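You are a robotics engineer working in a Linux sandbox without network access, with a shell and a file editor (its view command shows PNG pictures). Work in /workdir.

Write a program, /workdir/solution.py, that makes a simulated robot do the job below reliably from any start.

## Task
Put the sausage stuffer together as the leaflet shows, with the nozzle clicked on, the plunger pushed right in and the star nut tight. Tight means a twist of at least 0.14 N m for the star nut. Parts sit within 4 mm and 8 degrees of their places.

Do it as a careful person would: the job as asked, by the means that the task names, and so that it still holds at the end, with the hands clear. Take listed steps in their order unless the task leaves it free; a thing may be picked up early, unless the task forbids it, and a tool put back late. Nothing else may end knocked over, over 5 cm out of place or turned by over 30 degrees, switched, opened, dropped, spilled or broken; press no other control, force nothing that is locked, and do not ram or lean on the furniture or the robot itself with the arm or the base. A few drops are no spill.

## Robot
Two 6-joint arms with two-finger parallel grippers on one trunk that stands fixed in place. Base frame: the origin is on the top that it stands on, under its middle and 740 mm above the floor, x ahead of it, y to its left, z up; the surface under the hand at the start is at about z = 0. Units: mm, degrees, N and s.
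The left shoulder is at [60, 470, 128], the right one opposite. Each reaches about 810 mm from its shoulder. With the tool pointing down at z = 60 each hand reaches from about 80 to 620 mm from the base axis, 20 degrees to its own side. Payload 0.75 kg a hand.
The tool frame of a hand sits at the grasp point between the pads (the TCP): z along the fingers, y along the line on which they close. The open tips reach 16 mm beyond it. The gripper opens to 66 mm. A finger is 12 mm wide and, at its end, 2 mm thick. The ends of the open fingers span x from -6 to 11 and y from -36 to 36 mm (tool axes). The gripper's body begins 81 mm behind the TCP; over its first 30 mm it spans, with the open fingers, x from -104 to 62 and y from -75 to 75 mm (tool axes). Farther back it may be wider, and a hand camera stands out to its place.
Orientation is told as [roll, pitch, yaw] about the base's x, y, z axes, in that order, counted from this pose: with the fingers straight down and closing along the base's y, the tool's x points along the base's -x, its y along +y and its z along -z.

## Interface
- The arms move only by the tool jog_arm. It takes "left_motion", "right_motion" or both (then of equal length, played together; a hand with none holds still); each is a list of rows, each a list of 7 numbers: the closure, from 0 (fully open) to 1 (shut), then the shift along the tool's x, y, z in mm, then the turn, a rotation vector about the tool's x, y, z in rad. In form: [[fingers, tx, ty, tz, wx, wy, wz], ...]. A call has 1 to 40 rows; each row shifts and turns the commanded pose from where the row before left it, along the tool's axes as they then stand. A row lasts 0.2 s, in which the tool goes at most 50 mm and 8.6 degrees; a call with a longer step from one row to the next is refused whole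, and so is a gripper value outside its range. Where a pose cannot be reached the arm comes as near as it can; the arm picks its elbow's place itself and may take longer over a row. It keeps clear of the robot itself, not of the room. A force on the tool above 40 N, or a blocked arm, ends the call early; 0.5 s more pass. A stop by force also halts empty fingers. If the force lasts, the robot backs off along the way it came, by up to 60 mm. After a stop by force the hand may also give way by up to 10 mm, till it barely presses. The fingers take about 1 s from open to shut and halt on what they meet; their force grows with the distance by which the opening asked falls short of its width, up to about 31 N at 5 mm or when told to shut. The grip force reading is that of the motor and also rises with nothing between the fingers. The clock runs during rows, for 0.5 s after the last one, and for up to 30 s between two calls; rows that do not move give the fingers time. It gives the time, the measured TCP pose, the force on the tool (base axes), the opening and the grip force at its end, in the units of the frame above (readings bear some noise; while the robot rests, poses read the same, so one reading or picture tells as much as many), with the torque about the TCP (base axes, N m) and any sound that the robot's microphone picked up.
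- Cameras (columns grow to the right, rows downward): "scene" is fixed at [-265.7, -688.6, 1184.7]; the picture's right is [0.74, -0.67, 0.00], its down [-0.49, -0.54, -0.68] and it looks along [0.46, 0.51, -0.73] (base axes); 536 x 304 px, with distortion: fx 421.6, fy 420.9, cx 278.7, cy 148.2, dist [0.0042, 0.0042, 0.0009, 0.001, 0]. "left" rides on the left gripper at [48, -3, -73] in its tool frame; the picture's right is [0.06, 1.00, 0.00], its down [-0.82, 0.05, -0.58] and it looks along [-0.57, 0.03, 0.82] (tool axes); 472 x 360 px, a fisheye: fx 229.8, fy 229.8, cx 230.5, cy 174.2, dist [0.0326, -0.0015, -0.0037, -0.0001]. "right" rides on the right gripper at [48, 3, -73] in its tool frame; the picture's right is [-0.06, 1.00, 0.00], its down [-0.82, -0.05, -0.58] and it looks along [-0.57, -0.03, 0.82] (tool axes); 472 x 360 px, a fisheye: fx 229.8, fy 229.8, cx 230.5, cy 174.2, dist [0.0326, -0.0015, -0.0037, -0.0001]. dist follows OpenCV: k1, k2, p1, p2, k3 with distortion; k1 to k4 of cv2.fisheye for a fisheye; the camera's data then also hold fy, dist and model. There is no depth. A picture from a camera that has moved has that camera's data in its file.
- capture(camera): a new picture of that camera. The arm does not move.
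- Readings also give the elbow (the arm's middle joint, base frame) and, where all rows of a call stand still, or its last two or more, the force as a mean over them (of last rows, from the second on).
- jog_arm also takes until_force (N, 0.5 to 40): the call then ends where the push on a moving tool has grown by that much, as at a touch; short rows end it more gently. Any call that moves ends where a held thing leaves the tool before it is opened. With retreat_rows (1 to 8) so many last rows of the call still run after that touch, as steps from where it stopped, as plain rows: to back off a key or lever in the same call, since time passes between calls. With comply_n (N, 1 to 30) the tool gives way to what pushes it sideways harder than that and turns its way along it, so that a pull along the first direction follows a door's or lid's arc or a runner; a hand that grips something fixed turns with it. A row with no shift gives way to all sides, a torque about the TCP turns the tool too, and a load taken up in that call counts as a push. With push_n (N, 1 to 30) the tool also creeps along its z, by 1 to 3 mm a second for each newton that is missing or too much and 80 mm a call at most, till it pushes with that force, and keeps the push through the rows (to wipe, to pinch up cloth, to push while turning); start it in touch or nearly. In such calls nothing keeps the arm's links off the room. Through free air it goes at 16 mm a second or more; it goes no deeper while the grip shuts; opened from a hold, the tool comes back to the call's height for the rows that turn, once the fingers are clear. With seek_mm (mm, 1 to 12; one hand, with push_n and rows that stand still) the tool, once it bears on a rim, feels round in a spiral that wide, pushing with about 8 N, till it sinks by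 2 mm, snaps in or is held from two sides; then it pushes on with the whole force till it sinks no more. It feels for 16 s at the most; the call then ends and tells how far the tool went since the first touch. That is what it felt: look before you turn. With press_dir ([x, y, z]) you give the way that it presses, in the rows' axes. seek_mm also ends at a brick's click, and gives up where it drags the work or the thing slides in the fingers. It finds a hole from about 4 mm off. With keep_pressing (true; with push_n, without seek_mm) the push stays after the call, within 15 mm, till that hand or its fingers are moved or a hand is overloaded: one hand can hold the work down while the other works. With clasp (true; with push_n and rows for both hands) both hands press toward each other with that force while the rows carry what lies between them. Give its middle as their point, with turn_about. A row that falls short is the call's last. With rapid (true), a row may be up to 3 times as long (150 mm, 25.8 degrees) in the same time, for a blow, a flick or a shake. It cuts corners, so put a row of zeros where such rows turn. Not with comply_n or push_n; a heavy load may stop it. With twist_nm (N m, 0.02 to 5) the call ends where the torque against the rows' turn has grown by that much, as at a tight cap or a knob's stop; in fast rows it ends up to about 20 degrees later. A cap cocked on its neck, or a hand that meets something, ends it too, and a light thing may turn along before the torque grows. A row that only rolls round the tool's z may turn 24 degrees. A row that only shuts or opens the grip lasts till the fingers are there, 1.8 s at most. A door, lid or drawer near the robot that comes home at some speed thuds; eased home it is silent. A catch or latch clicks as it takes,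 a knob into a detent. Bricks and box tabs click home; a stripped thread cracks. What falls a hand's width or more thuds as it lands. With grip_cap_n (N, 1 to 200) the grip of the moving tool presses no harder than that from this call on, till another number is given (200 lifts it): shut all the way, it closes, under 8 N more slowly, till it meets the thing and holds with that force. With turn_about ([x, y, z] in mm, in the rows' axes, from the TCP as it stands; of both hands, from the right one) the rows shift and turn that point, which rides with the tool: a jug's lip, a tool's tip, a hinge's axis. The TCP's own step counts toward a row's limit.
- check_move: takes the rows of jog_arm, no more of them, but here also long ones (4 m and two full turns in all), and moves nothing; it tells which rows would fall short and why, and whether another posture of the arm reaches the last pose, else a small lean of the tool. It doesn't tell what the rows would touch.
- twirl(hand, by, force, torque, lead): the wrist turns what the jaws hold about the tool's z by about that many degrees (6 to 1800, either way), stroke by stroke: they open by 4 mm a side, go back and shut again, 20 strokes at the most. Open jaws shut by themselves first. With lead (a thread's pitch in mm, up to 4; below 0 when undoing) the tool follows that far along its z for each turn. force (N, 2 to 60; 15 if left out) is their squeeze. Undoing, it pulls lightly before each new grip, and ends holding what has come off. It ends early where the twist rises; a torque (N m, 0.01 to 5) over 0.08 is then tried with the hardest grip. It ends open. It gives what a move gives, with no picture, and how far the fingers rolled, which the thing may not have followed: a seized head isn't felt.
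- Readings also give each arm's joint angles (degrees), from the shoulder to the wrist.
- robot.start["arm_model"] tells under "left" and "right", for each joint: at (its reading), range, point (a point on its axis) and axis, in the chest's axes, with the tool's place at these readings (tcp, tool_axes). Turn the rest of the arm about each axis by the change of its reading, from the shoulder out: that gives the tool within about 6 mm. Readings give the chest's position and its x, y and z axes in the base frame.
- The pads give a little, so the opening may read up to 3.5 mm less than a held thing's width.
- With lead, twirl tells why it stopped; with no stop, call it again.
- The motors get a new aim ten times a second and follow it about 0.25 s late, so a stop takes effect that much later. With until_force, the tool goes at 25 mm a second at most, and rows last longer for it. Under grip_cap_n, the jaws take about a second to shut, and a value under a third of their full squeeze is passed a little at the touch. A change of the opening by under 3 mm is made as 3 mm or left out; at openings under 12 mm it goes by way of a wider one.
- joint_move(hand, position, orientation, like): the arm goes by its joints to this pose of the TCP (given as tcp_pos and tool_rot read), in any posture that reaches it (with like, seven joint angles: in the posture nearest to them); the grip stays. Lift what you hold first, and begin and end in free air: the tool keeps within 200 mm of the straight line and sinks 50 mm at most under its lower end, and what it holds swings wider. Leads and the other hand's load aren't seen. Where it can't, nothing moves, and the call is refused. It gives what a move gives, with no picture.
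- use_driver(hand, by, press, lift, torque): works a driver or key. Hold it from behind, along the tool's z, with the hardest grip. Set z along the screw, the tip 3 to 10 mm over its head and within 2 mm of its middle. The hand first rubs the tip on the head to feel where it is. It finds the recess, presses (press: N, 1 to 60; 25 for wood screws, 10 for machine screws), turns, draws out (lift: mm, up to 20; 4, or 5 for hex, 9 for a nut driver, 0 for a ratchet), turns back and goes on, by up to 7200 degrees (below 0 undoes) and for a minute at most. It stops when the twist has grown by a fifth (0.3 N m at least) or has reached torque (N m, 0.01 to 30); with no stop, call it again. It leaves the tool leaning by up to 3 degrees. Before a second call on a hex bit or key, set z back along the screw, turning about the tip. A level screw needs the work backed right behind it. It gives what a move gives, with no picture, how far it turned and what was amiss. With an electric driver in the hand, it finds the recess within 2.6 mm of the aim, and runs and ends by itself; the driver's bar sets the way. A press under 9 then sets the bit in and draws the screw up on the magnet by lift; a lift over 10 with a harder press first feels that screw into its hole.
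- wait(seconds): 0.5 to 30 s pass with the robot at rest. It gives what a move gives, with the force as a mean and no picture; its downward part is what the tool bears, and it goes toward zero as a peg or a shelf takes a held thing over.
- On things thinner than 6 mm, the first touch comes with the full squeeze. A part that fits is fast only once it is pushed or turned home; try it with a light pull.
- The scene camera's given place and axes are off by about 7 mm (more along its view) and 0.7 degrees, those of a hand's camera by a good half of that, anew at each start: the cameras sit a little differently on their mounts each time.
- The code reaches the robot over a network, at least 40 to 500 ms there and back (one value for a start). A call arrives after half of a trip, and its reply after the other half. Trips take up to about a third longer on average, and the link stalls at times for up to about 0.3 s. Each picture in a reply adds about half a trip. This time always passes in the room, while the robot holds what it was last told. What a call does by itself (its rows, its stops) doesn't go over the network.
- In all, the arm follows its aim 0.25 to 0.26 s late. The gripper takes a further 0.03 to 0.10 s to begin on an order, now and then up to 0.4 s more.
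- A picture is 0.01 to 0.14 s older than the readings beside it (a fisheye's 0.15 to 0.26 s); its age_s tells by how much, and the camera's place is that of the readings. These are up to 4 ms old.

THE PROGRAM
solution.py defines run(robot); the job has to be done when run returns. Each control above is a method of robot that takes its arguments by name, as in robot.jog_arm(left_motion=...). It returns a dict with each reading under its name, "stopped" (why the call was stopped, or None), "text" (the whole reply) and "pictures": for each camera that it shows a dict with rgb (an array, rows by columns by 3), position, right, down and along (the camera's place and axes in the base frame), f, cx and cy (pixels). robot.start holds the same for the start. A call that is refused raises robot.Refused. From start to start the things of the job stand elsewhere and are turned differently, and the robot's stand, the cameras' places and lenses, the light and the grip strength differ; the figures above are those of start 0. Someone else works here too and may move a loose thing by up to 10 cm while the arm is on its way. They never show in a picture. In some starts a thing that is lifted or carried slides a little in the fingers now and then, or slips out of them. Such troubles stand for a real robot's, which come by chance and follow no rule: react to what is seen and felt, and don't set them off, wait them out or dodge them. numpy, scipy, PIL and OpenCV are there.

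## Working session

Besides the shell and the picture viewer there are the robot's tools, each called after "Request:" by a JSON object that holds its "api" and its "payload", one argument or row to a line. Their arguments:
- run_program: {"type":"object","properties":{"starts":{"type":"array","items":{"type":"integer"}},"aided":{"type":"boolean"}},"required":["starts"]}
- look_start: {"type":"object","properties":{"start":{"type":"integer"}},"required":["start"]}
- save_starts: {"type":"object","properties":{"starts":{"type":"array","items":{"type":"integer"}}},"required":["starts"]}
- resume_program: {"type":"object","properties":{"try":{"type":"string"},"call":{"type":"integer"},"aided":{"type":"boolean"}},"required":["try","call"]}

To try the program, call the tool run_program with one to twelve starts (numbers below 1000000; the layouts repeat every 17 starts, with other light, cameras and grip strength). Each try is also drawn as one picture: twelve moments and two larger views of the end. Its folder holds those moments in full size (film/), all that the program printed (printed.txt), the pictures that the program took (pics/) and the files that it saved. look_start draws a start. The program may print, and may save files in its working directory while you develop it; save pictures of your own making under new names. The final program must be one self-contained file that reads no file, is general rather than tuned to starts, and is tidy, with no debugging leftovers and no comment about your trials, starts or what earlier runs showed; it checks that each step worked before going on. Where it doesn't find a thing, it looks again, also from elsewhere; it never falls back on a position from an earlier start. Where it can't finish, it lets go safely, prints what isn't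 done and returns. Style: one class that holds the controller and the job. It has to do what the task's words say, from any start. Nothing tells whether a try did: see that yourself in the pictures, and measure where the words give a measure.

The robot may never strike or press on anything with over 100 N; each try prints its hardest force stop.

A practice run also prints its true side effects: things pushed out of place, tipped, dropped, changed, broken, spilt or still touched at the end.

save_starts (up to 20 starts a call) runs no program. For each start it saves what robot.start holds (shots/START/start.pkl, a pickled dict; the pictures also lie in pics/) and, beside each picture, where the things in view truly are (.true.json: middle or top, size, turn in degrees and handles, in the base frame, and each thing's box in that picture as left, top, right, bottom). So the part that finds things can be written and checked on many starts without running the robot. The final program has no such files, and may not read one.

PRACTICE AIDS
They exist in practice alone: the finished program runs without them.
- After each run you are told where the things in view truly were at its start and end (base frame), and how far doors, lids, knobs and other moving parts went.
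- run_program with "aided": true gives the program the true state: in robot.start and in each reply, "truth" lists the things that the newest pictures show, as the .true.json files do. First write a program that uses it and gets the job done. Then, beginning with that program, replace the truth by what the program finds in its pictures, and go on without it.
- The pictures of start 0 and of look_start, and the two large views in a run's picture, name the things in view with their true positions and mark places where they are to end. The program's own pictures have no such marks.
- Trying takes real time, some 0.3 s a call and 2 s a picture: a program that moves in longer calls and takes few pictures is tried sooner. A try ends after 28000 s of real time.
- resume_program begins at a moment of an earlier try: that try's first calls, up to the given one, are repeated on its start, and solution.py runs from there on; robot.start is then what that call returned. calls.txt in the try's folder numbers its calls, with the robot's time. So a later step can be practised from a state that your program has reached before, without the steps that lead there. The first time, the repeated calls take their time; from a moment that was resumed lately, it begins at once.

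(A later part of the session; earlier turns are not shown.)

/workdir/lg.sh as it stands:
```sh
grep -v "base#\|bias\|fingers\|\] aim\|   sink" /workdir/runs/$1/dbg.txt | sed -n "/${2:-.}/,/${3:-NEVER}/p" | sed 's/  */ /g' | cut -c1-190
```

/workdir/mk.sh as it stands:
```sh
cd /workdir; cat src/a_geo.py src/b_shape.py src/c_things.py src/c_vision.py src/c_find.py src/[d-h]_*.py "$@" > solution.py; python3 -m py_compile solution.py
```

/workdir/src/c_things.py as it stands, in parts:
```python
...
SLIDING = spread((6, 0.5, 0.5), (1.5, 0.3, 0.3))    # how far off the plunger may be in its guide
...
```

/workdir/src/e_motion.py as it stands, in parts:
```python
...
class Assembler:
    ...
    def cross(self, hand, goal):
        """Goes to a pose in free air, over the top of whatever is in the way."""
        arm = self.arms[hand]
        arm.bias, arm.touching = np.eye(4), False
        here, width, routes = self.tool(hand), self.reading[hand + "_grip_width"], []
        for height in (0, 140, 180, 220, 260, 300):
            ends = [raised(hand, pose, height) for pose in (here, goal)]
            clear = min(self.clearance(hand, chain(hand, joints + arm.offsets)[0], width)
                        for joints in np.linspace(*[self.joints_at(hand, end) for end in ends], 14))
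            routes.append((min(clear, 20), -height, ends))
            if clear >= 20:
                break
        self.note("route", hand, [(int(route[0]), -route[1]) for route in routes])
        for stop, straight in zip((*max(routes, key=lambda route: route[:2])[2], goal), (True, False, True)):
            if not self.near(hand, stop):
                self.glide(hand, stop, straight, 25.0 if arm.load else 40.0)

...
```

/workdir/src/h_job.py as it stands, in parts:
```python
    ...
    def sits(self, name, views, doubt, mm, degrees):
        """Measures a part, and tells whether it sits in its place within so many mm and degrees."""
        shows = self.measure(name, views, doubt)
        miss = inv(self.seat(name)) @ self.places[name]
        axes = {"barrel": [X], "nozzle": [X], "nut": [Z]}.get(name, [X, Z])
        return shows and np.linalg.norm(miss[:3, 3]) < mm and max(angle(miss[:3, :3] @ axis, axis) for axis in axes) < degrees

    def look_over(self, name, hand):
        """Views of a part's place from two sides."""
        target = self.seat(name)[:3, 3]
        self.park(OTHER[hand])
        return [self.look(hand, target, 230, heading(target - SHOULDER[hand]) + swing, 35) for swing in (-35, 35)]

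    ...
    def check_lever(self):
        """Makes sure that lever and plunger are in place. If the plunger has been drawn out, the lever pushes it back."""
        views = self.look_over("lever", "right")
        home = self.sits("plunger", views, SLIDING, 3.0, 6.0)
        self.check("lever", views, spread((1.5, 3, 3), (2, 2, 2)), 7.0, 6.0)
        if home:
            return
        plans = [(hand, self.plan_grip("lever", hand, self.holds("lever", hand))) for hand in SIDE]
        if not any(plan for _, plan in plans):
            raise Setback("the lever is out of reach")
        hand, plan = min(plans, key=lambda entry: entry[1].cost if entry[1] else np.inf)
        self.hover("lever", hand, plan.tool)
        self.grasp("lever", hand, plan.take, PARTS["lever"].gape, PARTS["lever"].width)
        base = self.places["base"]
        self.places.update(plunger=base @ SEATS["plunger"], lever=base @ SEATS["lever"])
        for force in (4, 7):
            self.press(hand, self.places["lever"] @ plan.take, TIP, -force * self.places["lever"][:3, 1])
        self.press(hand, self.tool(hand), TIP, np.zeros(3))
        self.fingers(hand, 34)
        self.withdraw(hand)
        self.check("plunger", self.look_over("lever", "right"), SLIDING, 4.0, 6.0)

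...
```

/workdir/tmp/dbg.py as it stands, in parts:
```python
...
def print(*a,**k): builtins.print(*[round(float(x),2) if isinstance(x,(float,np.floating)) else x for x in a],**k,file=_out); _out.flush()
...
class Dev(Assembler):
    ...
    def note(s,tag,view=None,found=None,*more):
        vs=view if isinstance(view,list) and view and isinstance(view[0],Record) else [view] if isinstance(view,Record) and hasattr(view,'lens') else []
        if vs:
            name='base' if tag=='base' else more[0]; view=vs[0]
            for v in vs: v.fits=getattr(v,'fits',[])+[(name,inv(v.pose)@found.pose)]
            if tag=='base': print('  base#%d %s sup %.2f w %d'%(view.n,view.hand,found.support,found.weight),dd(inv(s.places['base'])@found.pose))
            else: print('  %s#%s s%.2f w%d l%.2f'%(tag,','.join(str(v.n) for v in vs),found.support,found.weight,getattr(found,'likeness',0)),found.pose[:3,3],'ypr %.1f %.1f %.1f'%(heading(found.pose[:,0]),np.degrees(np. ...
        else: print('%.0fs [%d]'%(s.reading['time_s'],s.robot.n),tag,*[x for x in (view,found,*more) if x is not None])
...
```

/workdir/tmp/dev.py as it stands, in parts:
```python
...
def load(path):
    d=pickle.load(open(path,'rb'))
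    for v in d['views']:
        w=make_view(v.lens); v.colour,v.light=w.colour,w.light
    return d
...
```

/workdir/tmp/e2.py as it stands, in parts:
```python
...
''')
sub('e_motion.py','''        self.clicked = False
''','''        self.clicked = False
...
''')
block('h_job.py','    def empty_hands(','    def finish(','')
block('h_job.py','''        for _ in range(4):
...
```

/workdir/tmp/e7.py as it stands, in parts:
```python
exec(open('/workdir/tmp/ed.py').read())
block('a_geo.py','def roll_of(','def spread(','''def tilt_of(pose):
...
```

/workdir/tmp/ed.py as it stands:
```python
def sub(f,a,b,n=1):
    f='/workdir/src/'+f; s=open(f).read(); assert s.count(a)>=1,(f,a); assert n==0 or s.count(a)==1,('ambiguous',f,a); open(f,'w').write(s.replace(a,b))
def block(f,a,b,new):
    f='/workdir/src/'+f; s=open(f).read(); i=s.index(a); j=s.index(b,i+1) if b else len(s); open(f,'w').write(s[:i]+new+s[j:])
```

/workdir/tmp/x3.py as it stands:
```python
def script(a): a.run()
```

View /workdir/runs/052_start55/film.png

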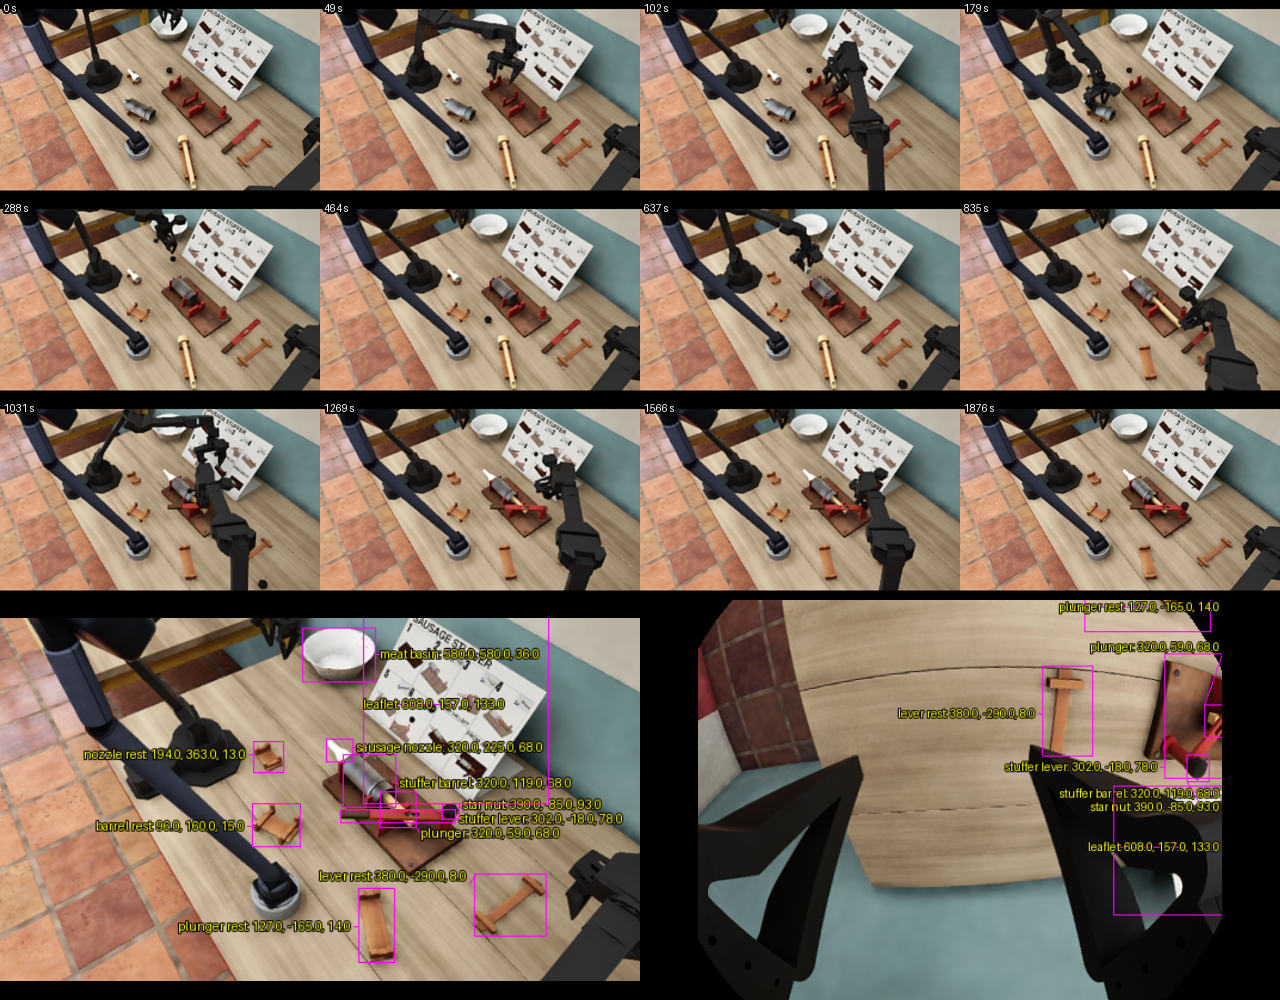

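```bash
cd /workdir && sed -n '/MARK fit_barrel/,/MARK clear_nut/p' runs/052_start60/dbg.txt | grep -v "base#\|bias" | sed 's/  */ /g' | cut -c1-430 | sed -n '31,38p'; python3 -c "
import json,glob
for t in json.load(open(glob.glob('shots/4/pics/*scene.true.json')[0]))['things']: print(t)
" | cut -c1-400; sh lg.sh 052_start55 "MARK fit_lever" "MARK check_lever " | grep -v route | cut -c1-170 | head -40
```

```text
293s [192] aim 0 20 300.0
293s [192] route left [(15, 0), (15, 140), (15, 180), (14, 220), (15, 260), (16, 300)]
 [193] TEXT None ['left hand out of reach, approached as far as the arm can: row 8 (row 8: joint 5 at its end (1 is at the shoulder); short by 10.0 mm and 0.0 degrees)']
Setback while moving the nut aside: the left arm falls short
301s [199] route left [(20, 0)]
312s [201] aim 0 10 317.34
312s [201] route right [(20, 0)]
317s [204] aim 0 20 322.81
{'name': 'stuffer barrel', 'centre': [100.0, 159.0, 42.0], 'size': [66.0, 66.0, 156.0], 'yaw': 22.0, 'tilt': 90, 'foot_top_z': [5.0, 79.0], 'box': [161, 155, 220, 190]}
{'name': 'plunger', 'centre': [123.0, -172.0, 33.0], 'size': [216.0, 48.0, 50.0], 'yaw': -117.0, 'tilt': 0, 'foot_top_z': [8.0, 58.0], 'box': [262, 201, 305, 289]}
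{'name': 'stuffer lever', 'centre': [394.0, -205.0, 6.0], 'size': [249.0, 24.0, 14.0], 'yaw': -175.0, 'tilt': 1, 'foot_top_z': [-4.0, 15.0], 'box': [339, 168, 396, 227]}
{'name': 'sausage nozzle', 'centre': [195.0, 370.0, 30.0], 'size': [34.0, 34.0, 85.0], 'yaw': -108.0, 'tilt': 90, 'foot_top_z': [13.0, 47.0], 'box': [162, 113, 186, 133]}
{'name': 'star nut', 'centre': [376.0, 300.0, 11.0], 'size': [32.0, 32.0, 22.0], 'yaw': 18.0, 'tilt': 0, 'foot_top_z': [0.0, 22.0], 'box': [231, 107, 240, 116]}
{'name': 'nozzle rest', 'centre': [195.0, 364.0, 13.0], 'size': [80.0, 48.0, 27.0], 'yaw': -88.0, 'tilt': 0, 'foot_top_z': [0.0, 27.0], 'box': [162, 116, 190, 140]}
{'name': 'leaflet', 'centre': [608.0, 157.0, 133.0], 'size': [420.0, 193.0, 265.0], 'yaw': -90.0, 'tilt': 0, 'foot_top_z': [0.0, 265.0], 'box': [254, 1, 398, 147]}
{'name': 'barrel rest', 'centre': [96.0, 159.0, 15.0], 'size': [100.0, 70.0, 31.0], 'yaw': -68.0, 'tilt': 0, 'foot_top_z': [0.0, 31.0], 'box': [171, 176, 205, 196]}
{'name': 'lever rest', 'centre': [380.0, -290.0, 8.0], 'size': [180.0, 50.0, 16.0], 'yaw': 180.0, 'tilt': 0, 'foot_top_z': [0.0, 16.0], 'box': [367, 192, 405, 233]}
MARK fit_lever call 606 t=1097
 part#126,127 s0.85 w88 l0.00 [321.3 57.3 67.6] ypr -90.1 0.6 0.1 plunger [ 4.9 -0.7 0.2 0.1 -0.5 -0.4]
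 part#126,127 s0.76 w318 l0.00 [300.2 -20.3 80.1] ypr 145.9 -2.9 3.0 lever [ 0.3 -1.2 1.7 2.9 2.8 -1.3]
 spot#128 s0.95 w126 l0.92 [300.4 -20.7 80.4] ypr 146.3 -2.4 1.7 lever
 spot#129 s0.95 w161 l0.93 [300.8 -20.9 80.5] ypr 146.3 -2.4 1.9 lever
 spot#130 s0.91 w168 l0.96 [300.7 -21.1 80.3] ypr 146.3 -2.5 2.4 lever
1166s [646] shut 23.5 32.3 [-3.3 -0.9 -2.1 -0.2 -0. -0.3]
 part#131,132 s0.86 w87 l0.00 [322.1 61.9 67.3] ypr -89.6 0.2 0.0 plunger [ 0.3 0.1 -0. -0. -0. 0.1]
MARK check_lever call 659 t=1198
```

```bash
cd /workdir && sh lg.sh 052_start62 "MARK leverheld call 872" "MARK start_nut" | grep -v "route\|bring" | cut -c1-150 | head -90
```

```text
MARK leverheld call 872 t=1258
 gauge#157 s0.86 w119 l0.00 [399.1 -19.7 135.5] ypr 144.0 0.9 -1.4 lever 23.5 [-0. 0.2 0.3 -0.4 -0.2 -0. ]
 gauge#158,159 s0.85 w187 l0.00 [398.5 -22.1 122.3] ypr 144.2 -0.3 0.8 lever 23.5 [-0. -0.1 -0.4 0.2 0. 0.1]
 gauge#160,161 s0.87 w197 l0.00 [398.4 -20.9 112.2] ypr 143.6 1.9 0.4 lever 23.5 [-0.1 -0.2 0.3 0.2 0.1 0. ]
1293s [893] over [-0.5 -0.7 10.9]
 gauge#162,163 s0.85 w195 l0.00 [399.2 -20.6 106.7] ypr 144.4 2.4 0.2 lever 23.5 [-0. -0.1 -0.1 0.2 0. 0. ]
1304s [908] over [1.1 0.9 4.5]
 gauge#164,165 s0.86 w199 l0.00 [399.1 -21.3 103.8] ypr 144.4 2.2 0.2 lever 23.5 [0.1 0.1 0.4 0.2 0.1 0.1]
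1315s [922] over [1. 0.1 2. ]
 gauge#166,167 s0.86 w196 l0.00 [397.5 -21.4 105.5] ypr 143.9 2.4 -0.1 lever 23.5 [-0.2 0.2 -0.2 -0.1 -0.2 -0.1]
1326s [936] over [-1.1 -0.7 3.3]
1330s [941] wig 0 [-2.2 0.5 -6.7]
1330s [941] wig 2.5 [-2.2 0.5 -6.7]
1330s [941] wig -2.5 [-2.2 0.5 -6.7]
1330s [941] wig 0 [-2.2 0.5 -6.7]
 gauge#168,169 s0.85 w207 l0.00 [397.3 -20.8 98.8] ypr 144.1 0.8 -0.5 lever 23.5 [-0.1 -0.4 0.9 0. 3. 0.1]
1333s [945] on [-1.3 0.6 -0.2]
 gauge#170,171 s0.86 w208 l0.00 [398.8 -20.6 112.6] ypr 144.0 1.8 0.2 lever 23.5 [ 0. -0.1 0.1 -0. -0.1 -0. ]
1343s [958] over [ 0.3 0.2 11.6]
 gauge#172,173 s0.86 w210 l0.00 [398. -21.1 106.8] ypr 144.3 2.4 0.1 lever 23.5 [ 0.4 0.2 0.2 -0. 0.1 -0.1]
1350s [967] over [-0.2 0.2 4.6]
1354s [972] wig 0 [-0.1 0.7 -7.1]
1354s [972] wig 2.5 [-0.1 0.7 -7.1]
1354s [972] wig -2.5 [-0.1 0.7 -7.1]
1354s [972] wig 0 [-0.1 0.7 -7.1]
 gauge#174,175 s0.83 w201 l0.00 [398.5 -21.2 96.2] ypr 144.4 3.0 -0.4 lever 23.5 [-0.2 0. 0.1 -0.1 0.2 0.1]
1357s [976] on [ 0. 0.8 -7.1]
 gauge#176,177 s0.81 w192 l0.00 [398.6 -20.6 79.6] ypr 144.3 0.0 -0.8 lever 23.5 [ 0.3 0.1 0.9 0.1 4.1 -0. ]
1366s [988] down [ 0.4 -0.4 1.3 -0.9 0. 0.3] [-2.0, 3.5, 1.7]
 part#178,179 s0.83 w217 l0.00 [398.8 -20.6 79. ] ypr 144.1 -0.0 0.5 lever [ 0.3 -0.5 0.7 0.4 0.1 0.1]
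MARK fit_lever call 996 t=1376
 part#180,181 s0.86 w90 l0.00 [418.3 57.4 68.1] ypr -90.3 0.1 0.1 plunger [ 0.8 -0.4 0.8 0.2 -0.1 -0.1]
 part#180,181 s0.78 w293 l0.00 [399.2 -20.1 77.7] ypr 143.8 0.0 -0.8 lever [ 0.3 -1.3 -0.6 -0.9 0. -0.3]
MARK check_lever call 1005 t=1395
 located#182 s0.92 w31 l0.99 [ 270.9 -263.4 11.5] ypr 11.8 0.1 0.0 nut
1400s [1008] plan 0.37 [ -0.5 0. 12.9 0. 160. 0. ] [ 0.2 -0.4 12.9 -145.6 84.1 25.7]
 spot#183 s0.77 w50 l1.00 [ 271.3 -263.1 10.1] ypr 13.0 -0.5 1.2 nut
1409s [1012] replan 0.37 [ -0.5 0. 12.9 0. 160. 0. ] [ 0.2 -0.4 12.9 -145.6 84.1 25.7]
 spot#184 s0.75 w63 l1.00 [ 271.5 -263.1 9.9] ypr 13.3 -0.5 1.4 nut
 spot#185 s0.68 w74 l1.00 [ 271.6 -262.7 9.8] ypr 13.7 -0.4 1.2 nut
1430s [1036] shut 31.1 25.8 [ 0.2 0.3 -0.1 -0.6 -0.3 0.3]
 gauge#186 s0.76 w49 l0.00 [ 269.2 -264.5 66.3] ypr 135.3 1.2 -0.1 nut 31.1 [ 0. -0.5 -0.2 -0.1 0.1 1.3]
MARK nutheld call 1039 t=1433
 gauge#187 s0.83 w54 l0.00 [491.4 -86.8 149. ] ypr 61.1 -1.8 1.0 nut 31.1 [ 1. -0.4 0.3 0.3 0.1 -0.7]
 gauge#188,189 s0.78 w66 l0.00 [486. -87.3 129.4] ypr 60.5 0.8 -1.1 nut 31.1 [-0.8 -0.2 0.6 -0.5 0.3 -1.2]
Setback INJECT nut ('right', 'left')
Setback while starting the nut: injected
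 gauge#190 s0.79 w51 l0.00 [485.6 -86.9 154.9] ypr 61.3 1.1 -0.7 nut 31.1 [ 0.7 0. -0.5 0.2 -0.3 0.4]
MARK nutheld call 1055 t=1457
 gauge#191 s0.81 w53 l0.00 [486.2 -86.6 157.8] ypr 61.6 1.3 -0.4 nut 31.1 [ 0.1 -0.3 0.2 0.2 -0.1 0.3]
 gauge#192,193 s0.80 w56 l0.00 [487.2 -85. 125.1] ypr 61.9 -1.1 -0.5 nut 31.1 [-0.4 0.1 0.7 -0.4 0.4 -0.1]
 gauge#194,195 s0.76 w53 l0.00 [487.2 -87.2 114.1] ypr 63.3 0.4 0.5 nut 31.1 [-0.3 0.1 -0.3 0.1 0.1 1.1]
1482s [1076] over [-0.6 -0.6 8.6]
 gauge#196,197 s0.75 w52 l0.00 [487.6 -86.6 107.8] ypr 61.3 0.6 -0.0 nut 31.1 [ 0.1 -0.1 -0.1 -0.1 0. -0.6]
1487s [1082] over [-0. -0. 2.3]
1492s [1088] wig 0 [-0.6 -0.3 -2.2]
1495s [1092] wig 2.5 [-6. 7.4 -2.2]
1498s [1095] wig -2.5 [ 3.4 -2.3 -2.3]
1501s [1099] wig 0 [ 3.8 -1.8 -2.3]
 gauge#198,199 s0.75 w53 l0.00 [491.7 -88. 103.5] ypr 59.8 0.6 0.1 nut 31.1 [-0.1 0.3 0.1 0.2 0.1 -0.8]
1503s [1103] on [ 3.6 -1.8 -2. ]
 gauge#200,201 s0.78 w57 l0.00 [487.2 -86.3 117.2] ypr 61.1 0.2 -0.7 nut 31.1 [ 0.5 -0.3 -0.3 -0.1 -0.1 -0.2]
1510s [1112] over [-0.4 0.1 11.7]
 gauge#202,203 s0.75 w53 l0.00 [486.9 -86.6 107.1] ypr 63.1 -0.1 0.8 nut 31.1 [-0.2 -0.1 0.4 0.1 -0.1 0.6]
1522s [1127] over [-1. -0.1 1.5]
 gauge#204,205 s0.76 w55 l0.00 [487.6 -87.2 110. ] ypr 62.2 -0.6 0.1 nut 31.1 [ 0.1 0.2 -0.5 -0. -0. 0.4]
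1533s [1141] over [-0.2 -0.9 4.4]
 gauge#206,207 s0.71 w52 l0.00 [486.9 -87.1 107.9] ypr 61.9 -0.9 0.3 nut 31.1 [-0.7 -0.2 0.3 0.1 0.2 -0.2]
1543s [1155] over [-1. -0.8 2.3]
1548s [1160] wig 0 [-0.5 -1.1 -1.9]
1551s [1164] wig 2.5 [-7.1 8.6 -1.8]
1553s [1167] wig -2.5 [ 0.5 -0. -6.3]
1558s [1174] wig 0 [ 0.5 -0.1 -6.4]
 gauge#208,209 s0.74 w52 l0.00 [488.7 -85.2 100.2] ypr 61.7 -1.1 -0.3 nut 30.8 [ 0.6 0.2 0.1 -0.1 -1.4 0.2]
1561s [1178] on [ 0.5 0.6 -5.3]
 gauge#210,211 s0.79 w53 l0.00 [486.5 -88. 115. ] ypr 62.8 1.7 0.2 nut 30.8 [ 0. -0.1 -0.1 0.1 -0.6 0.6]
1566s [1185] over [-0.2 -0.5 9.4]
 gauge#212,213 s0.72 w53 l0.00 [487. -86.5 109.3] ypr 62.3 0.2 -0.5 nut 30.8 [ 0.5 -0.1 -1. -0.2 -0.3 0.4]
1572s [1192] over [0.3 0.7 3.7]
 gauge#214,215 s0.72 w52 l0.00 [487.2 -87.5 108.9] ypr 61.4 -0.4 0.4 nut 30.8 [-0.6 0.3 0.6 0.2 0.3 -0.7]
1582s [1206] over [ 0.3 -0.3 3.3]
1586s [1211] wig 0 [-1.3 -0.9 -2.6]
1589s [1214] wig 2.5 [-1.1 1.8 -2.6]
1591s [1217] wig -2.5 [ 0.4 0.5 -7. ]
1591s [1217] wig 0 [ 0.4 0.5 -7. ]
 gauge#216,217 s0.78 w56 l0.00 [488.8 -85.3 99. ] ypr 60.6 0.2 0.8 nut 31.1 [ 0. 0. 0.3 -0.1 -1.2 -0.7]
1593s [1221] on [ 0.5 0.9 -6.6]
 part#218,219 s0.73 w88 l0.00 [488.1 -85.8 99.6] ypr 0.8 -0.1 -0.8 nut [-0.2 -0.1 7.3 -0.5 -0.6 91. ]
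MARK start_nut call 1230 t=1606
```

```bash
cd /workdir && python3 - <<'E'
exec(open('tmp/ed.py').read())
sub('e_motion.py','''            routes.append((min(clear, 20), -height, ends))
''','''            routes.append((min(clear, 20) - height / 100, ends))
''')
sub('e_motion.py','''        self.note("route", hand, [(int(route[0]), -route[1]) for route in routes])
''','''        self.note("route", hand, [int(route[0]) for route in routes])
''')
sub('e_motion.py','''key=lambda route: route[:2])[2], goal)''','''key=lambda route: route[0])[1], goal)''')
E
python3 tmp/tidy.py
```

```text
unused name __init__
lines 1744 longest 144
```

Request:
{"api": "run_program", "payload": {
  "starts": [69,70,71,72,73,74,75,76]
}}

```text
start 69: the program ran to its end; ended at 1496 s after 1064 calls; force stops 0; side effects: none; picture: runs/053_start69/film.png
truly, at the start (base frame, mm): stuffer barrel middle [238.0, 155.0, 42.0], turned 30.0 degrees; plunger middle [207.0, -64.0, 33.0], turned -109.0 degrees; stuffer lever middle [388.0, -239.0, 8.0], turned -69.0 degrees; sausage nozzle middle [289.0, 354.0, 30.0], turned -108.0 degrees; star nut middle [447.0, 273.0, 11.0], turned 78.0 degrees; plunger rest middle [210.0, -57.0, 14.0], turned -109.0 degrees; lever rest middle [411.0, -235.0, 8.0], turned -169.0 degrees; barrel rest middle [234.0, 155.0, 15.0], turned -60.0 degrees; nozzle rest middle [289.0, 348.0, 13.0], turned -88.0 degrees; leaflet middle [693.0, -14.0, 133.0], turned -89.0 degrees
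truly, at the end (base frame, mm): stuffer barrel middle [420.0, 119.0, 68.0], turned -1.0 degrees; plunger middle [420.0, 57.0, 68.0], turned -91.0 degrees; stuffer lever middle [399.0, -22.0, 78.0], turned 145.0 degrees; sausage nozzle middle [421.0, 225.0, 68.0], turned -179.0 degrees; star nut middle [490.0, -85.0, 93.0], turned -147.0 degrees; nozzle rest middle [290.0, 348.0, 13.0], turned -87.0 degrees; lever rest middle [411.0, -235.0, 8.0], turned -169.0 degrees; barrel rest middle [234.0, 155.0, 15.0], turned -60.0 degrees
Setback while seating the barrel: the barrel jams in the cradles
The stuffer is put together.

start 70: the program ran to its end; ended at 1540 s after 980 calls; force stops 0; side effects: none; picture: runs/053_start70/film.png
truly, at the start (base frame, mm): stuffer barrel middle [192.0, 253.0, 42.0], turned 30.0 degrees; plunger middle [279.0, -96.0, 33.0], turned -53.0 degrees; stuffer lever middle [455.0, -230.0, 8.0], turned -106.0 degrees; sausage nozzle middle [327.0, 401.0, 30.0], turned -75.0 degrees; star nut middle [550.0, 393.0, 11.0], turned -100.0 degrees; nozzle rest middle [330.0, 397.0, 13.0], turned -55.0 degrees; barrel rest middle [188.0, 253.0, 15.0], turned -60.0 degrees
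truly, at the end (base frame, mm): stuffer barrel middle [419.0, 219.0, 68.0], turned -1.0 degrees; plunger middle [420.0, 159.0, 68.0], turned -90.0 degrees; stuffer lever middle [401.0, 82.0, 78.0], turned 143.0 degrees; sausage nozzle middle [419.0, 325.0, 68.0], turned -178.0 degrees; star nut middle [490.0, 15.0, 93.0], turned -98.0 degrees; nozzle rest middle [330.0, 397.0, 13.0], turned -55.0 degrees; barrel rest middle [189.0, 253.0, 15.0], turned -59.0 degrees; lever rest middle [494.0, -181.0, 8.0], turned -161.0 degrees; plunger rest middle [275.0, -90.0, 14.0], turned -53.0 degrees
The stuffer is put together.

start 71: the program ran to its end; ended at 1941 s after 1117 calls; force stops 0; side effects: none; picture: runs/053_start71/film.png
truly, at the start (base frame, mm): stuffer barrel middle [271.0, 120.0, 42.0], turned 2.0 degrees; plunger middle [296.0, -127.0, 33.0], turned -96.0 degrees; stuffer lever middle [434.0, -319.0, 6.0], turned 108.0 degrees; sausage nozzle middle [367.0, 385.0, 30.0], turned -99.0 degrees; star nut middle [489.0, 254.0, 11.0], turned -128.0 degrees; plunger rest middle [297.0, -119.0, 14.0], turned -96.0 degrees; barrel rest middle [267.0, 121.0, 15.0], turned -88.0 degrees; nozzle rest middle [368.0, 380.0, 13.0], turned -79.0 degrees; lever rest middle [546.0, -272.0, 8.0], turned 175.0 degrees; leaflet middle [681.0, 48.0, 133.0], turned -81.0 degrees
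truly, at the end (base frame, mm): stuffer barrel middle [419.0, 119.0, 68.0], turned -1.0 degrees; plunger middle [420.0, 58.0, 68.0], turned -90.0 degrees; stuffer lever middle [401.0, -20.0, 78.0], turned 143.0 degrees; sausage nozzle middle [419.0, 225.0, 68.0], turned -1.0 degrees; star nut middle [490.0, -85.0, 93.0], turned -85.0 degrees; nozzle rest middle [367.0, 380.0, 13.0], turned -79.0 degrees; lever rest middle [546.0, -272.0, 8.0], turned 175.0 degrees; barrel rest middle [267.0, 121.0, 15.0], turned -88.0 degrees; plunger rest middle [297.0, -119.0, 14.0], turned -96.0 degrees
Setback while moving the nut aside: the nut lies out of reach
The stuffer is put together.

start 72: the program ran to its end; ended at 1427 s after 856 calls; force stops 0; side effects: none; picture: runs/053_start72/film.png
truly, at the start (base frame, mm): stuffer barrel middle [100.0, 159.0, 42.0], turned 22.0 degrees; plunger middle [123.0, -172.0, 33.0], turned -117.0 degrees; stuffer lever middle [394.0, -205.0, 6.0], turned -175.0 degrees; sausage nozzle middle [195.0, 370.0, 30.0], turned -108.0 degrees; star nut middle [376.0, 300.0, 11.0], turned 18.0 degrees; meat basin middle [580.0, 580.0, 36.0], turned -90.0 degrees; nozzle rest middle [195.0, 364.0, 13.0], turned -88.0 degrees; lever rest middle [380.0, -290.0, 8.0], turned 180.0 degrees; leaflet middle [608.0, 157.0, 133.0], turned -90.0 degrees
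truly, at the end (base frame, mm): stuffer barrel middle [319.0, 119.0, 68.0], turned -179.0 degrees; plunger middle [320.0, 56.0, 68.0], turned -89.0 degrees; stuffer lever middle [301.0, -21.0, 78.0], turned 144.0 degrees; sausage nozzle middle [318.0, 226.0, 69.0], turned -172.0 degrees; star nut middle [390.0, -85.0, 93.0], turned 160.0 degrees; nozzle rest middle [195.0, 363.0, 13.0], turned -97.0 degrees; lever rest middle [380.0, -290.0, 8.0], turned 180.0 degrees; meat basin middle [580.0, 580.0, 36.0], turned -90.0 degrees; plunger rest middle [127.0, -165.0, 14.0], turned -117.0 degrees; barrel rest middle [96.0, 159.0, 15.0], turned -68.0 degrees; leaflet middle [608.0, 157.0, 133.0], turned -90.0 degrees
The stuffer is put together.

start 73: the program ran to its end; ended at 1531 s after 1009 calls; force stops 0; side effects: none; picture: runs/053_start73/film.png
truly, at the start (base frame, mm): stuffer barrel middle [147.0, 215.0, 42.0], turned 33.0 degrees; plunger middle [250.0, -101.0, 33.0], turned -94.0 degrees; stuffer lever middle [415.0, -196.0, 8.0], turned 88.0 degrees; sausage nozzle middle [243.0, 424.0, 30.0], turned -145.0 degrees; star nut middle [377.0, 412.0, 11.0], turned -124.0 degrees; nozzle rest middle [239.0, 419.0, 13.0], turned -125.0 degrees; barrel rest middle [143.0, 215.0, 15.0], turned -57.0 degrees; leaflet middle [589.0, 257.0, 133.0], turned -82.0 degrees; lever rest middle [430.0, -240.0, 8.0], turned -180.0 degrees
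truly, at the end (base frame, mm): stuffer barrel middle [369.0, 169.0, 68.0], turned -1.0 degrees; plunger middle [370.0, 108.0, 68.0], turned -89.0 degrees; stuffer lever middle [352.0, 31.0, 78.0], turned 143.0 degrees; sausage nozzle middle [369.0, 275.0, 68.0], turned -179.0 degrees; star nut middle [440.0, -35.0, 93.0], turned -82.0 degrees; nozzle rest middle [238.0, 419.0, 13.0], turned -130.0 degrees; lever rest middle [430.0, -240.0, 8.0], turned -180.0 degrees; barrel rest middle [143.0, 215.0, 15.0], turned -57.0 degrees; leaflet middle [589.0, 257.0, 133.0], turned -82.0 degrees; plunger rest middle [248.0, -94.0, 14.0], turned -95.0 degrees
Setback while seating the barrel: the barrel jams in the cradles
The stuffer is put together.

start 74: the program ran to its end; ended at 1609 s after 1017 calls; force stops 0; side effects: none; picture: runs/053_start74/film.png
truly, at the start (base frame, mm): stuffer barrel middle [224.0, 174.0, 42.0], turned 21.0 degrees; plunger middle [223.0, -130.0, 33.0], turned -115.0 degrees; stuffer lever middle [480.0, -390.0, 8.0], turned -141.0 degrees; sausage nozzle middle [268.0, 372.0, 30.0], turned -141.0 degrees; star nut middle [458.0, 276.0, 11.0], turned 172.0 degrees; barrel rest middle [220.0, 174.0, 15.0], turned -69.0 degrees; plunger rest middle [226.0, -123.0, 14.0], turned -115.0 degrees; nozzle rest middle [265.0, 367.0, 13.0], turned -121.0 degrees; leaflet middle [662.0, 73.0, 133.0], turned -83.0 degrees
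truly, at the end (base frame, mm): stuffer barrel middle [420.0, 119.0, 68.0], turned -1.0 degrees; plunger middle [419.0, 58.0, 68.0], turned -90.0 degrees; stuffer lever middle [400.0, -22.0, 78.0], turned 144.0 degrees; sausage nozzle middle [419.0, 225.0, 68.0], turned 1.0 degrees; star nut middle [490.0, -85.0, 93.0], turned 28.0 degrees; nozzle rest middle [266.0, 367.0, 13.0], turned -124.0 degrees; barrel rest middle [219.0, 174.0, 15.0], turned -71.0 degrees; lever rest middle [551.0, -314.0, 8.0], turned -167.0 degrees; plunger rest middle [226.0, -123.0, 14.0], turned -115.0 degrees
Setback while seating the barrel: stopped in row 7 (left hand): the held thing left the tool; the commanded pose is now the measured one
The stuffer is put together.

start 75: the program ran to its end; ended at 1206 s after 824 calls; force stops 0; side effects: none; picture: runs/053_start75/film.png
truly, at the start (base frame, mm): stuffer barrel middle [227.0, 212.0, 42.0], turned 33.0 degrees; plunger middle [199.0, -20.0, 33.0], turned -66.0 degrees; stuffer lever middle [431.0, -126.0, 6.0], turned -136.0 degrees; sausage nozzle middle [463.0, 399.0, 30.0], turned -146.0 degrees; star nut middle [547.0, 420.0, 11.0], turned -43.0 degrees; barrel rest middle [223.0, 212.0, 15.0], turned -57.0 degrees; nozzle rest middle [460.0, 395.0, 13.0], turned -126.0 degrees
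truly, at the end (base frame, mm): stuffer barrel middle [419.0, 219.0, 68.0], turned -1.0 degrees; plunger middle [420.0, 159.0, 68.0], turned -90.0 degrees; stuffer lever middle [401.0, 81.0, 78.0], turned 143.0 degrees; sausage nozzle middle [419.0, 325.0, 68.0], turned 180.0 degrees; star nut middle [490.0, 15.0, 93.0], turned -155.0 degrees; nozzle rest middle [460.0, 395.0, 13.0], turned -126.0 degrees; barrel rest middle [223.0, 212.0, 15.0], turned -57.0 degrees; lever rest middle [485.0, -195.0, 8.0], turned -178.0 degrees
Setback while seating the barrel: the barrel's collar rests on the cradle
The stuffer is put together.

start 76: the program ran to its end; ended at 1269 s after 825 calls; force stops 0; side effects: none; picture: runs/053_start76/film.png
truly, at the start (base frame, mm): stuffer barrel middle [226.0, 270.0, 42.0], turned 13.0 degrees; plunger middle [308.0, -53.0, 33.0], turned -78.0 degrees; stuffer lever middle [487.0, -272.0, 6.0], turned 174.0 degrees; sausage nozzle middle [402.0, 488.0, 30.0], turned -80.0 degrees; star nut middle [512.0, 366.0, 11.0], turned 94.0 degrees; nozzle rest middle [405.0, 483.0, 13.0], turned -61.0 degrees; barrel rest middle [222.0, 272.0, 15.0], turned -77.0 degrees; leaflet middle [699.0, 200.0, 133.0], turned -90.0 degrees
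truly, at the end (base frame, mm): stuffer barrel middle [419.0, 219.0, 68.0], turned -1.0 degrees; plunger middle [420.0, 159.0, 68.0], turned -90.0 degrees; stuffer lever middle [401.0, 81.0, 78.0], turned 144.0 degrees; sausage nozzle middle [419.0, 325.0, 68.0], turned -91.0 degrees; star nut middle [490.0, 15.0, 93.0], turned 139.0 degrees; nozzle rest middle [405.0, 483.0, 13.0], turned -61.0 degrees; barrel rest middle [223.0, 272.0, 15.0], turned -77.0 degrees; lever rest middle [480.0, -190.0, 8.0], turned 180.0 degrees
The stuffer is put together.
```

```bash
cd /workdir && cp solution.py tmp/solution_053.py && python3 -c "
import json,glob
d=json.load(open(glob.glob('shots/4/pics/*scene.true.json')[0])); print(d.keys()); print({k:v for k,v in d.items() if k!='things'})
" | cut -c1-1500; ls start0 start0/pics
```

```text
dict_keys(['time_s', 'things'])
{'time_s': 0.0}
start0:
pics

start0/pics:
000_left.json
000_left.png
000_right.json
000_right.png
000_scene.json
000_scene.png
```

View /workdir/runs/053_start72/film.png

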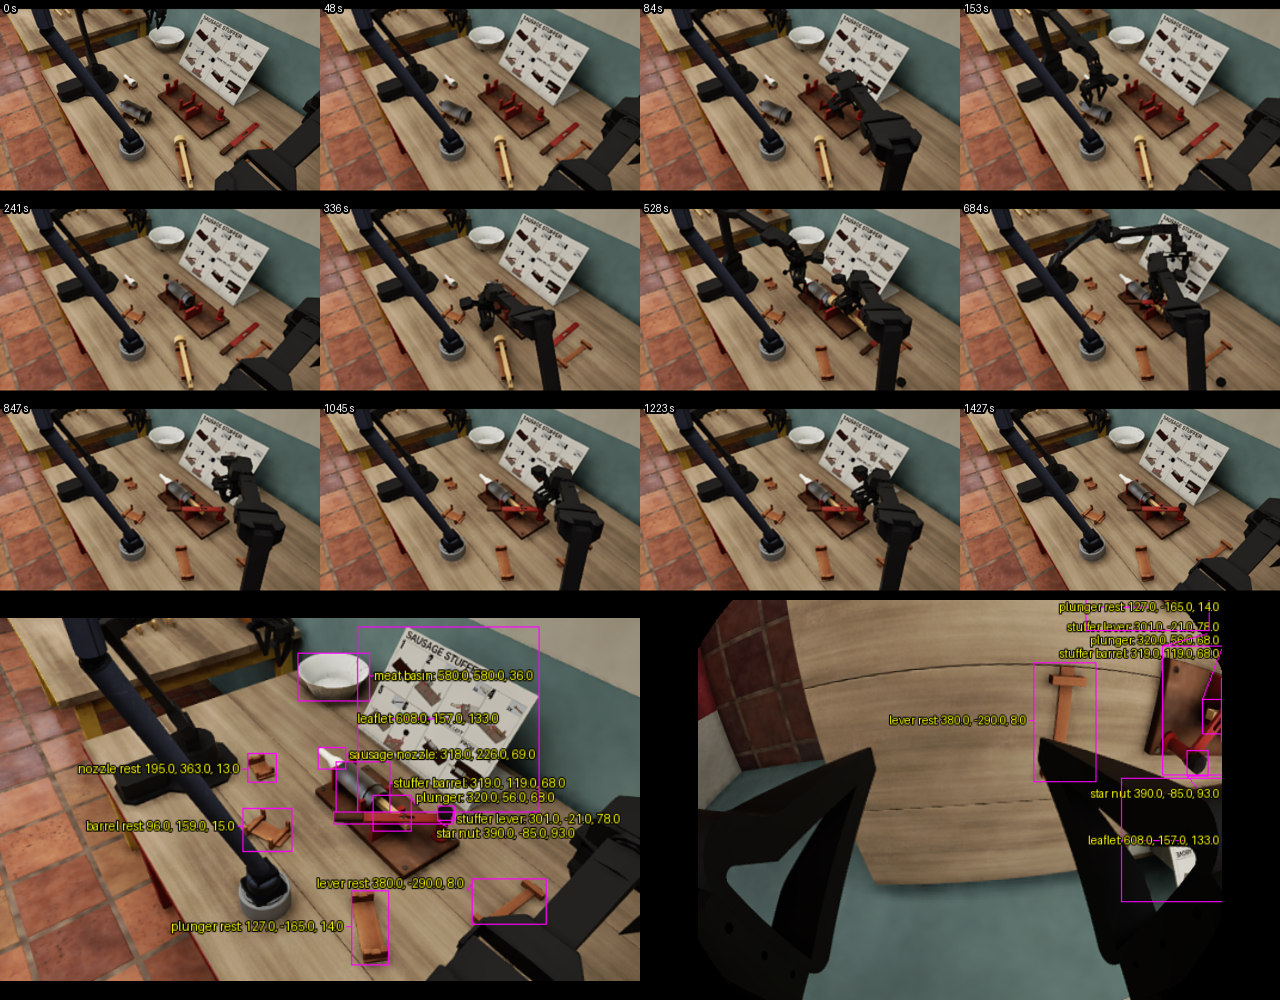

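```bash
cd /workdir && for d in runs/048* runs/051* runs/052*; do echo -n "$d: "; awk '/MARK push_plunger/{print "push", last} /MARK check_lever /{print "chk", lastp} /MARK check_lever2/{print "chk2", lastp} /part#.* plunger \[/{last=$0; sub(/.*plunger /,"",last); lastp=last}' $d/dbg.txt | sed 's/  */ /g' | tr '\n' ';'; echo; done | cut -c1-200
```

```text
runs/048_start49: push [ 0.2 -0.6 -0.2 0.3 0.2 0.2];
runs/048_start52: push [ 0.5 -0.7 0.7 0.8 0.2 0.1];chk [ 2.4 0.2 -0. 0.1 -0. 0.2];chk2 [ 2.9 -0. -0.3 -0.6 -0.6 0.2];
runs/048_start55: push [ 0.7 -0.7 0.4 -1.4 -0.2 0.1];chk [ 2.5 0.1 0. -0.2 -0. 0.2];chk2 [ 2.6 0.2 -0.1 -0.1 -0. 0.2];
runs/048_start57: push [ 0.4 -0.5 0.8 0.5 0.1 0.1];chk [ 0.7 0. 0. 0.2 -0. 0.1];chk2 [ 0.7 0.2 -0. -0. -0. 0.1];
runs/048_start58: push [ 1.4 -1.7 0. -0.6 -0.5 0.5];chk [ 0.2 -0.7 0.3 -0.6 -0. 0.8];chk2 [ 0.7 -0.6 1.3 -1.3 0.2 0.5];
runs/048_start60: push [ 0.5 -0.5 -0.1 0.6 -0.1 0. ];chk [ 3.7 -0.1 -0.1 1. -0.2 -0.1];chk2 [ 3.1 0.2 0. -0.1 -0. 0.1];
runs/051_start62: push [ 1.6 -0.2 1.3 -0.7 -0. -0.3];
runs/051_start63: push [ 0.8 -0.3 0.2 -0.2 -0.1 -0.1];chk [ 0.2 -0.9 0.5 -0.3 0.2 0.1];chk2 [ 0.2 -0.3 -0.2 0.6 -0.3 -0.2];
runs/052_start49: push [ 1.1 0.4 0.2 -0.6 -0.4 0.1];chk [ 1.1 -0.2 -0.1 0.2 -0.2 -0.5];chk2 [ 1.2 -0. -0.2 0.4 -0.3 -0.5];
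runs/052_start52: push [ 1.5 0.1 1. -0.7 -0. 0.1];chk [ 0.5 0.1 0.7 -0.1 0.1 0.1];chk2 [0.6 0.1 0.6 0.1 0.1 0. ];
runs/052_start55: push [ 0.9 -0. 0.2 -0.3 -0.1 0. ];chk [ 0.3 0.1 -0. -0. -0. 0.1];chk2 [ 0.5 0.2 -0. -0.2 -0.1 0.1];
runs/052_start60: push [ 0.9 -0. 0.2 -0.4 -0.1 0. ];chk [0.4 0.2 0.1 0.4 0.1 0.1];chk2 [ 0.4 0.2 -0. 0.4 0.1 0.1];
runs/052_start62: push [ 1.9 -0.3 1.3 -0.9 -0.2 -0.1];chk [ 0.8 -0.4 0.8 0.2 -0.1 -0.1];chk2 [ 0.5 -0.3 0.6 0.3 -0. -0.1];
runs/052_start63: push [ 0.9 -0.4 0.2 -0.2 -0.1 -0.1];chk [ 0.5 -0.6 0.3 -0.4 -0.2 -0. ];chk2 [ 0.4 -1.1 0.8 -0.6 0. 0.1];
```

```bash
cd /workdir && for r in 033 034 035 039 045 048 050 052 053; do echo "== $r $(ls -d runs/${r}_* | wc -l)"; cat runs/${r}_*/printed.txt runs/${r}_*/dbg.txt 2>/dev/null | grep "^Setback while" | grep -v inject | sed 's/row [0-9]*//' | cut -c15-110 | sort | uniq -c | sort -rn | head -8; done
```

```text
== 033 8
      7 seating the barrel: the barrel was not found
      7 clearing the hands: there is no room to lay the plunger down
      4 putting the plunger in: the plunger does not show in the fingers
      3 putting the plunger in: there is no room to lay the plunger down
      2 starting the nut: the nut does not show in the fingers
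      2 seating the barrel: stopped in  (left hand): the held thing left the tool; the commanded pose is
      2 putting the lever on: stopped in  (right hand): the held thing left the tool; the commanded pose
      1 putting the lever on: the lever has moved
== 034 6
      5 putting the lever on: there is no room to lay the lever down
      3 seating the barrel: there is no room to lay the barrel down
      3 putting the plunger in: there is no room to lay the plunger down
      2 moving the nut aside: the nut has moved
      1 starting the nut: the nut does not go on the stud
      1 putting the plunger in: stopped in  (right hand): the held thing left the tool; the commanded po
      1 putting the lever on: the lever does not sit in its place
      1 putting the lever on: stopped in  (left hand): the held thing left the tool; the commanded pose 
== 035 8
      2 seating the barrel: the barrel's collar rests on the cradle
      1 starting the nut: the nut has moved
      1 pushing the plunger right in: the plunger does not sit in its place
      1 moving the nut aside: the nut has moved
== 039 6
     10 starting the nut: the nut has moved
      7 tightening the nut: the nut has moved
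      7 moving the nut aside: the nut has moved
      6 seating the barrel: put back
      6 seating the barrel: dropped
      5 moving the nut aside: dropped
      4 putting the plunger in: put back
      4 putting the plunger in: dropped
== 045 12
      5 putting the lever on: the lever has moved
      2 starting the nut: the nut has moved
      1 starting the nut: the right arm falls short
      1 seating the barrel: the barrel has slipped out
      1 putting the plunger in: the right arm falls short
      1 putting the plunger in: the plunger's head catches on the barrel
      1 putting the plunger in: stopped in  (right hand): the held thing left the tool; the commanded po
      1 putting the lever on: the lever lies out of reach
== 048 6
      5 putting the lever on: the lever does not go on the stud
      5 checking lever and plunger: the plunger does not sit in its place
      1 starting the nut: the right arm falls short
      1 putting the lever on: the lever does not sit in its place
      1 putting the lever on: the lever does not go down on the pin
== 050 8
      7 clearing the hands: the right arm falls short
      5 putting the lever on: the right arm falls short
      2 putting the lever on: the lever does not lie the right way up
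      2 putting the lever on: stopped in  (right hand): the held thing left the tool; the commanded pose
      2 putting the lever on: stopped in  (left hand): the held thing left the tool; the commanded pose 
      1 putting the lever on: the lever has moved
      1 putting the lever on: the lever cannot be passed on
      1 putting the lever on: the left arm falls short
== 052 6
      2 moving the nut aside: the nut has moved
      1 putting the plunger in: stopped in  (right hand): the held thing left the tool; the commanded po
      1 moving the nut aside: the left arm falls short
== 053 8
      2 seating the barrel: the barrel jams in the cradles
      1 seating the barrel: the barrel's collar rests on the cradle
      1 seating the barrel: stopped in  (left hand): the held thing left the tool; the commanded pose is
      1 moving the nut aside: the nut lies out of reach
```

```bash
cd /workdir && python3 - <<'E'
exec(open('tmp/ed.py').read())
sub('h_job.py','''home = self.sits("plunger", views, SLIDING, 3.0, 6.0)''','''home = self.sits("plunger", views, SLIDING, 2.3, 6.0)''')
sub('h_job.py','''self.look_over("lever", "right"), SLIDING, 4.0, 6.0)''','''self.look_over("lever", "right"), SLIDING, 3.5, 6.0)''')
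E
sh mk.sh tmp/dbg.py tmp/x3.py
```

```text
(no output)
```

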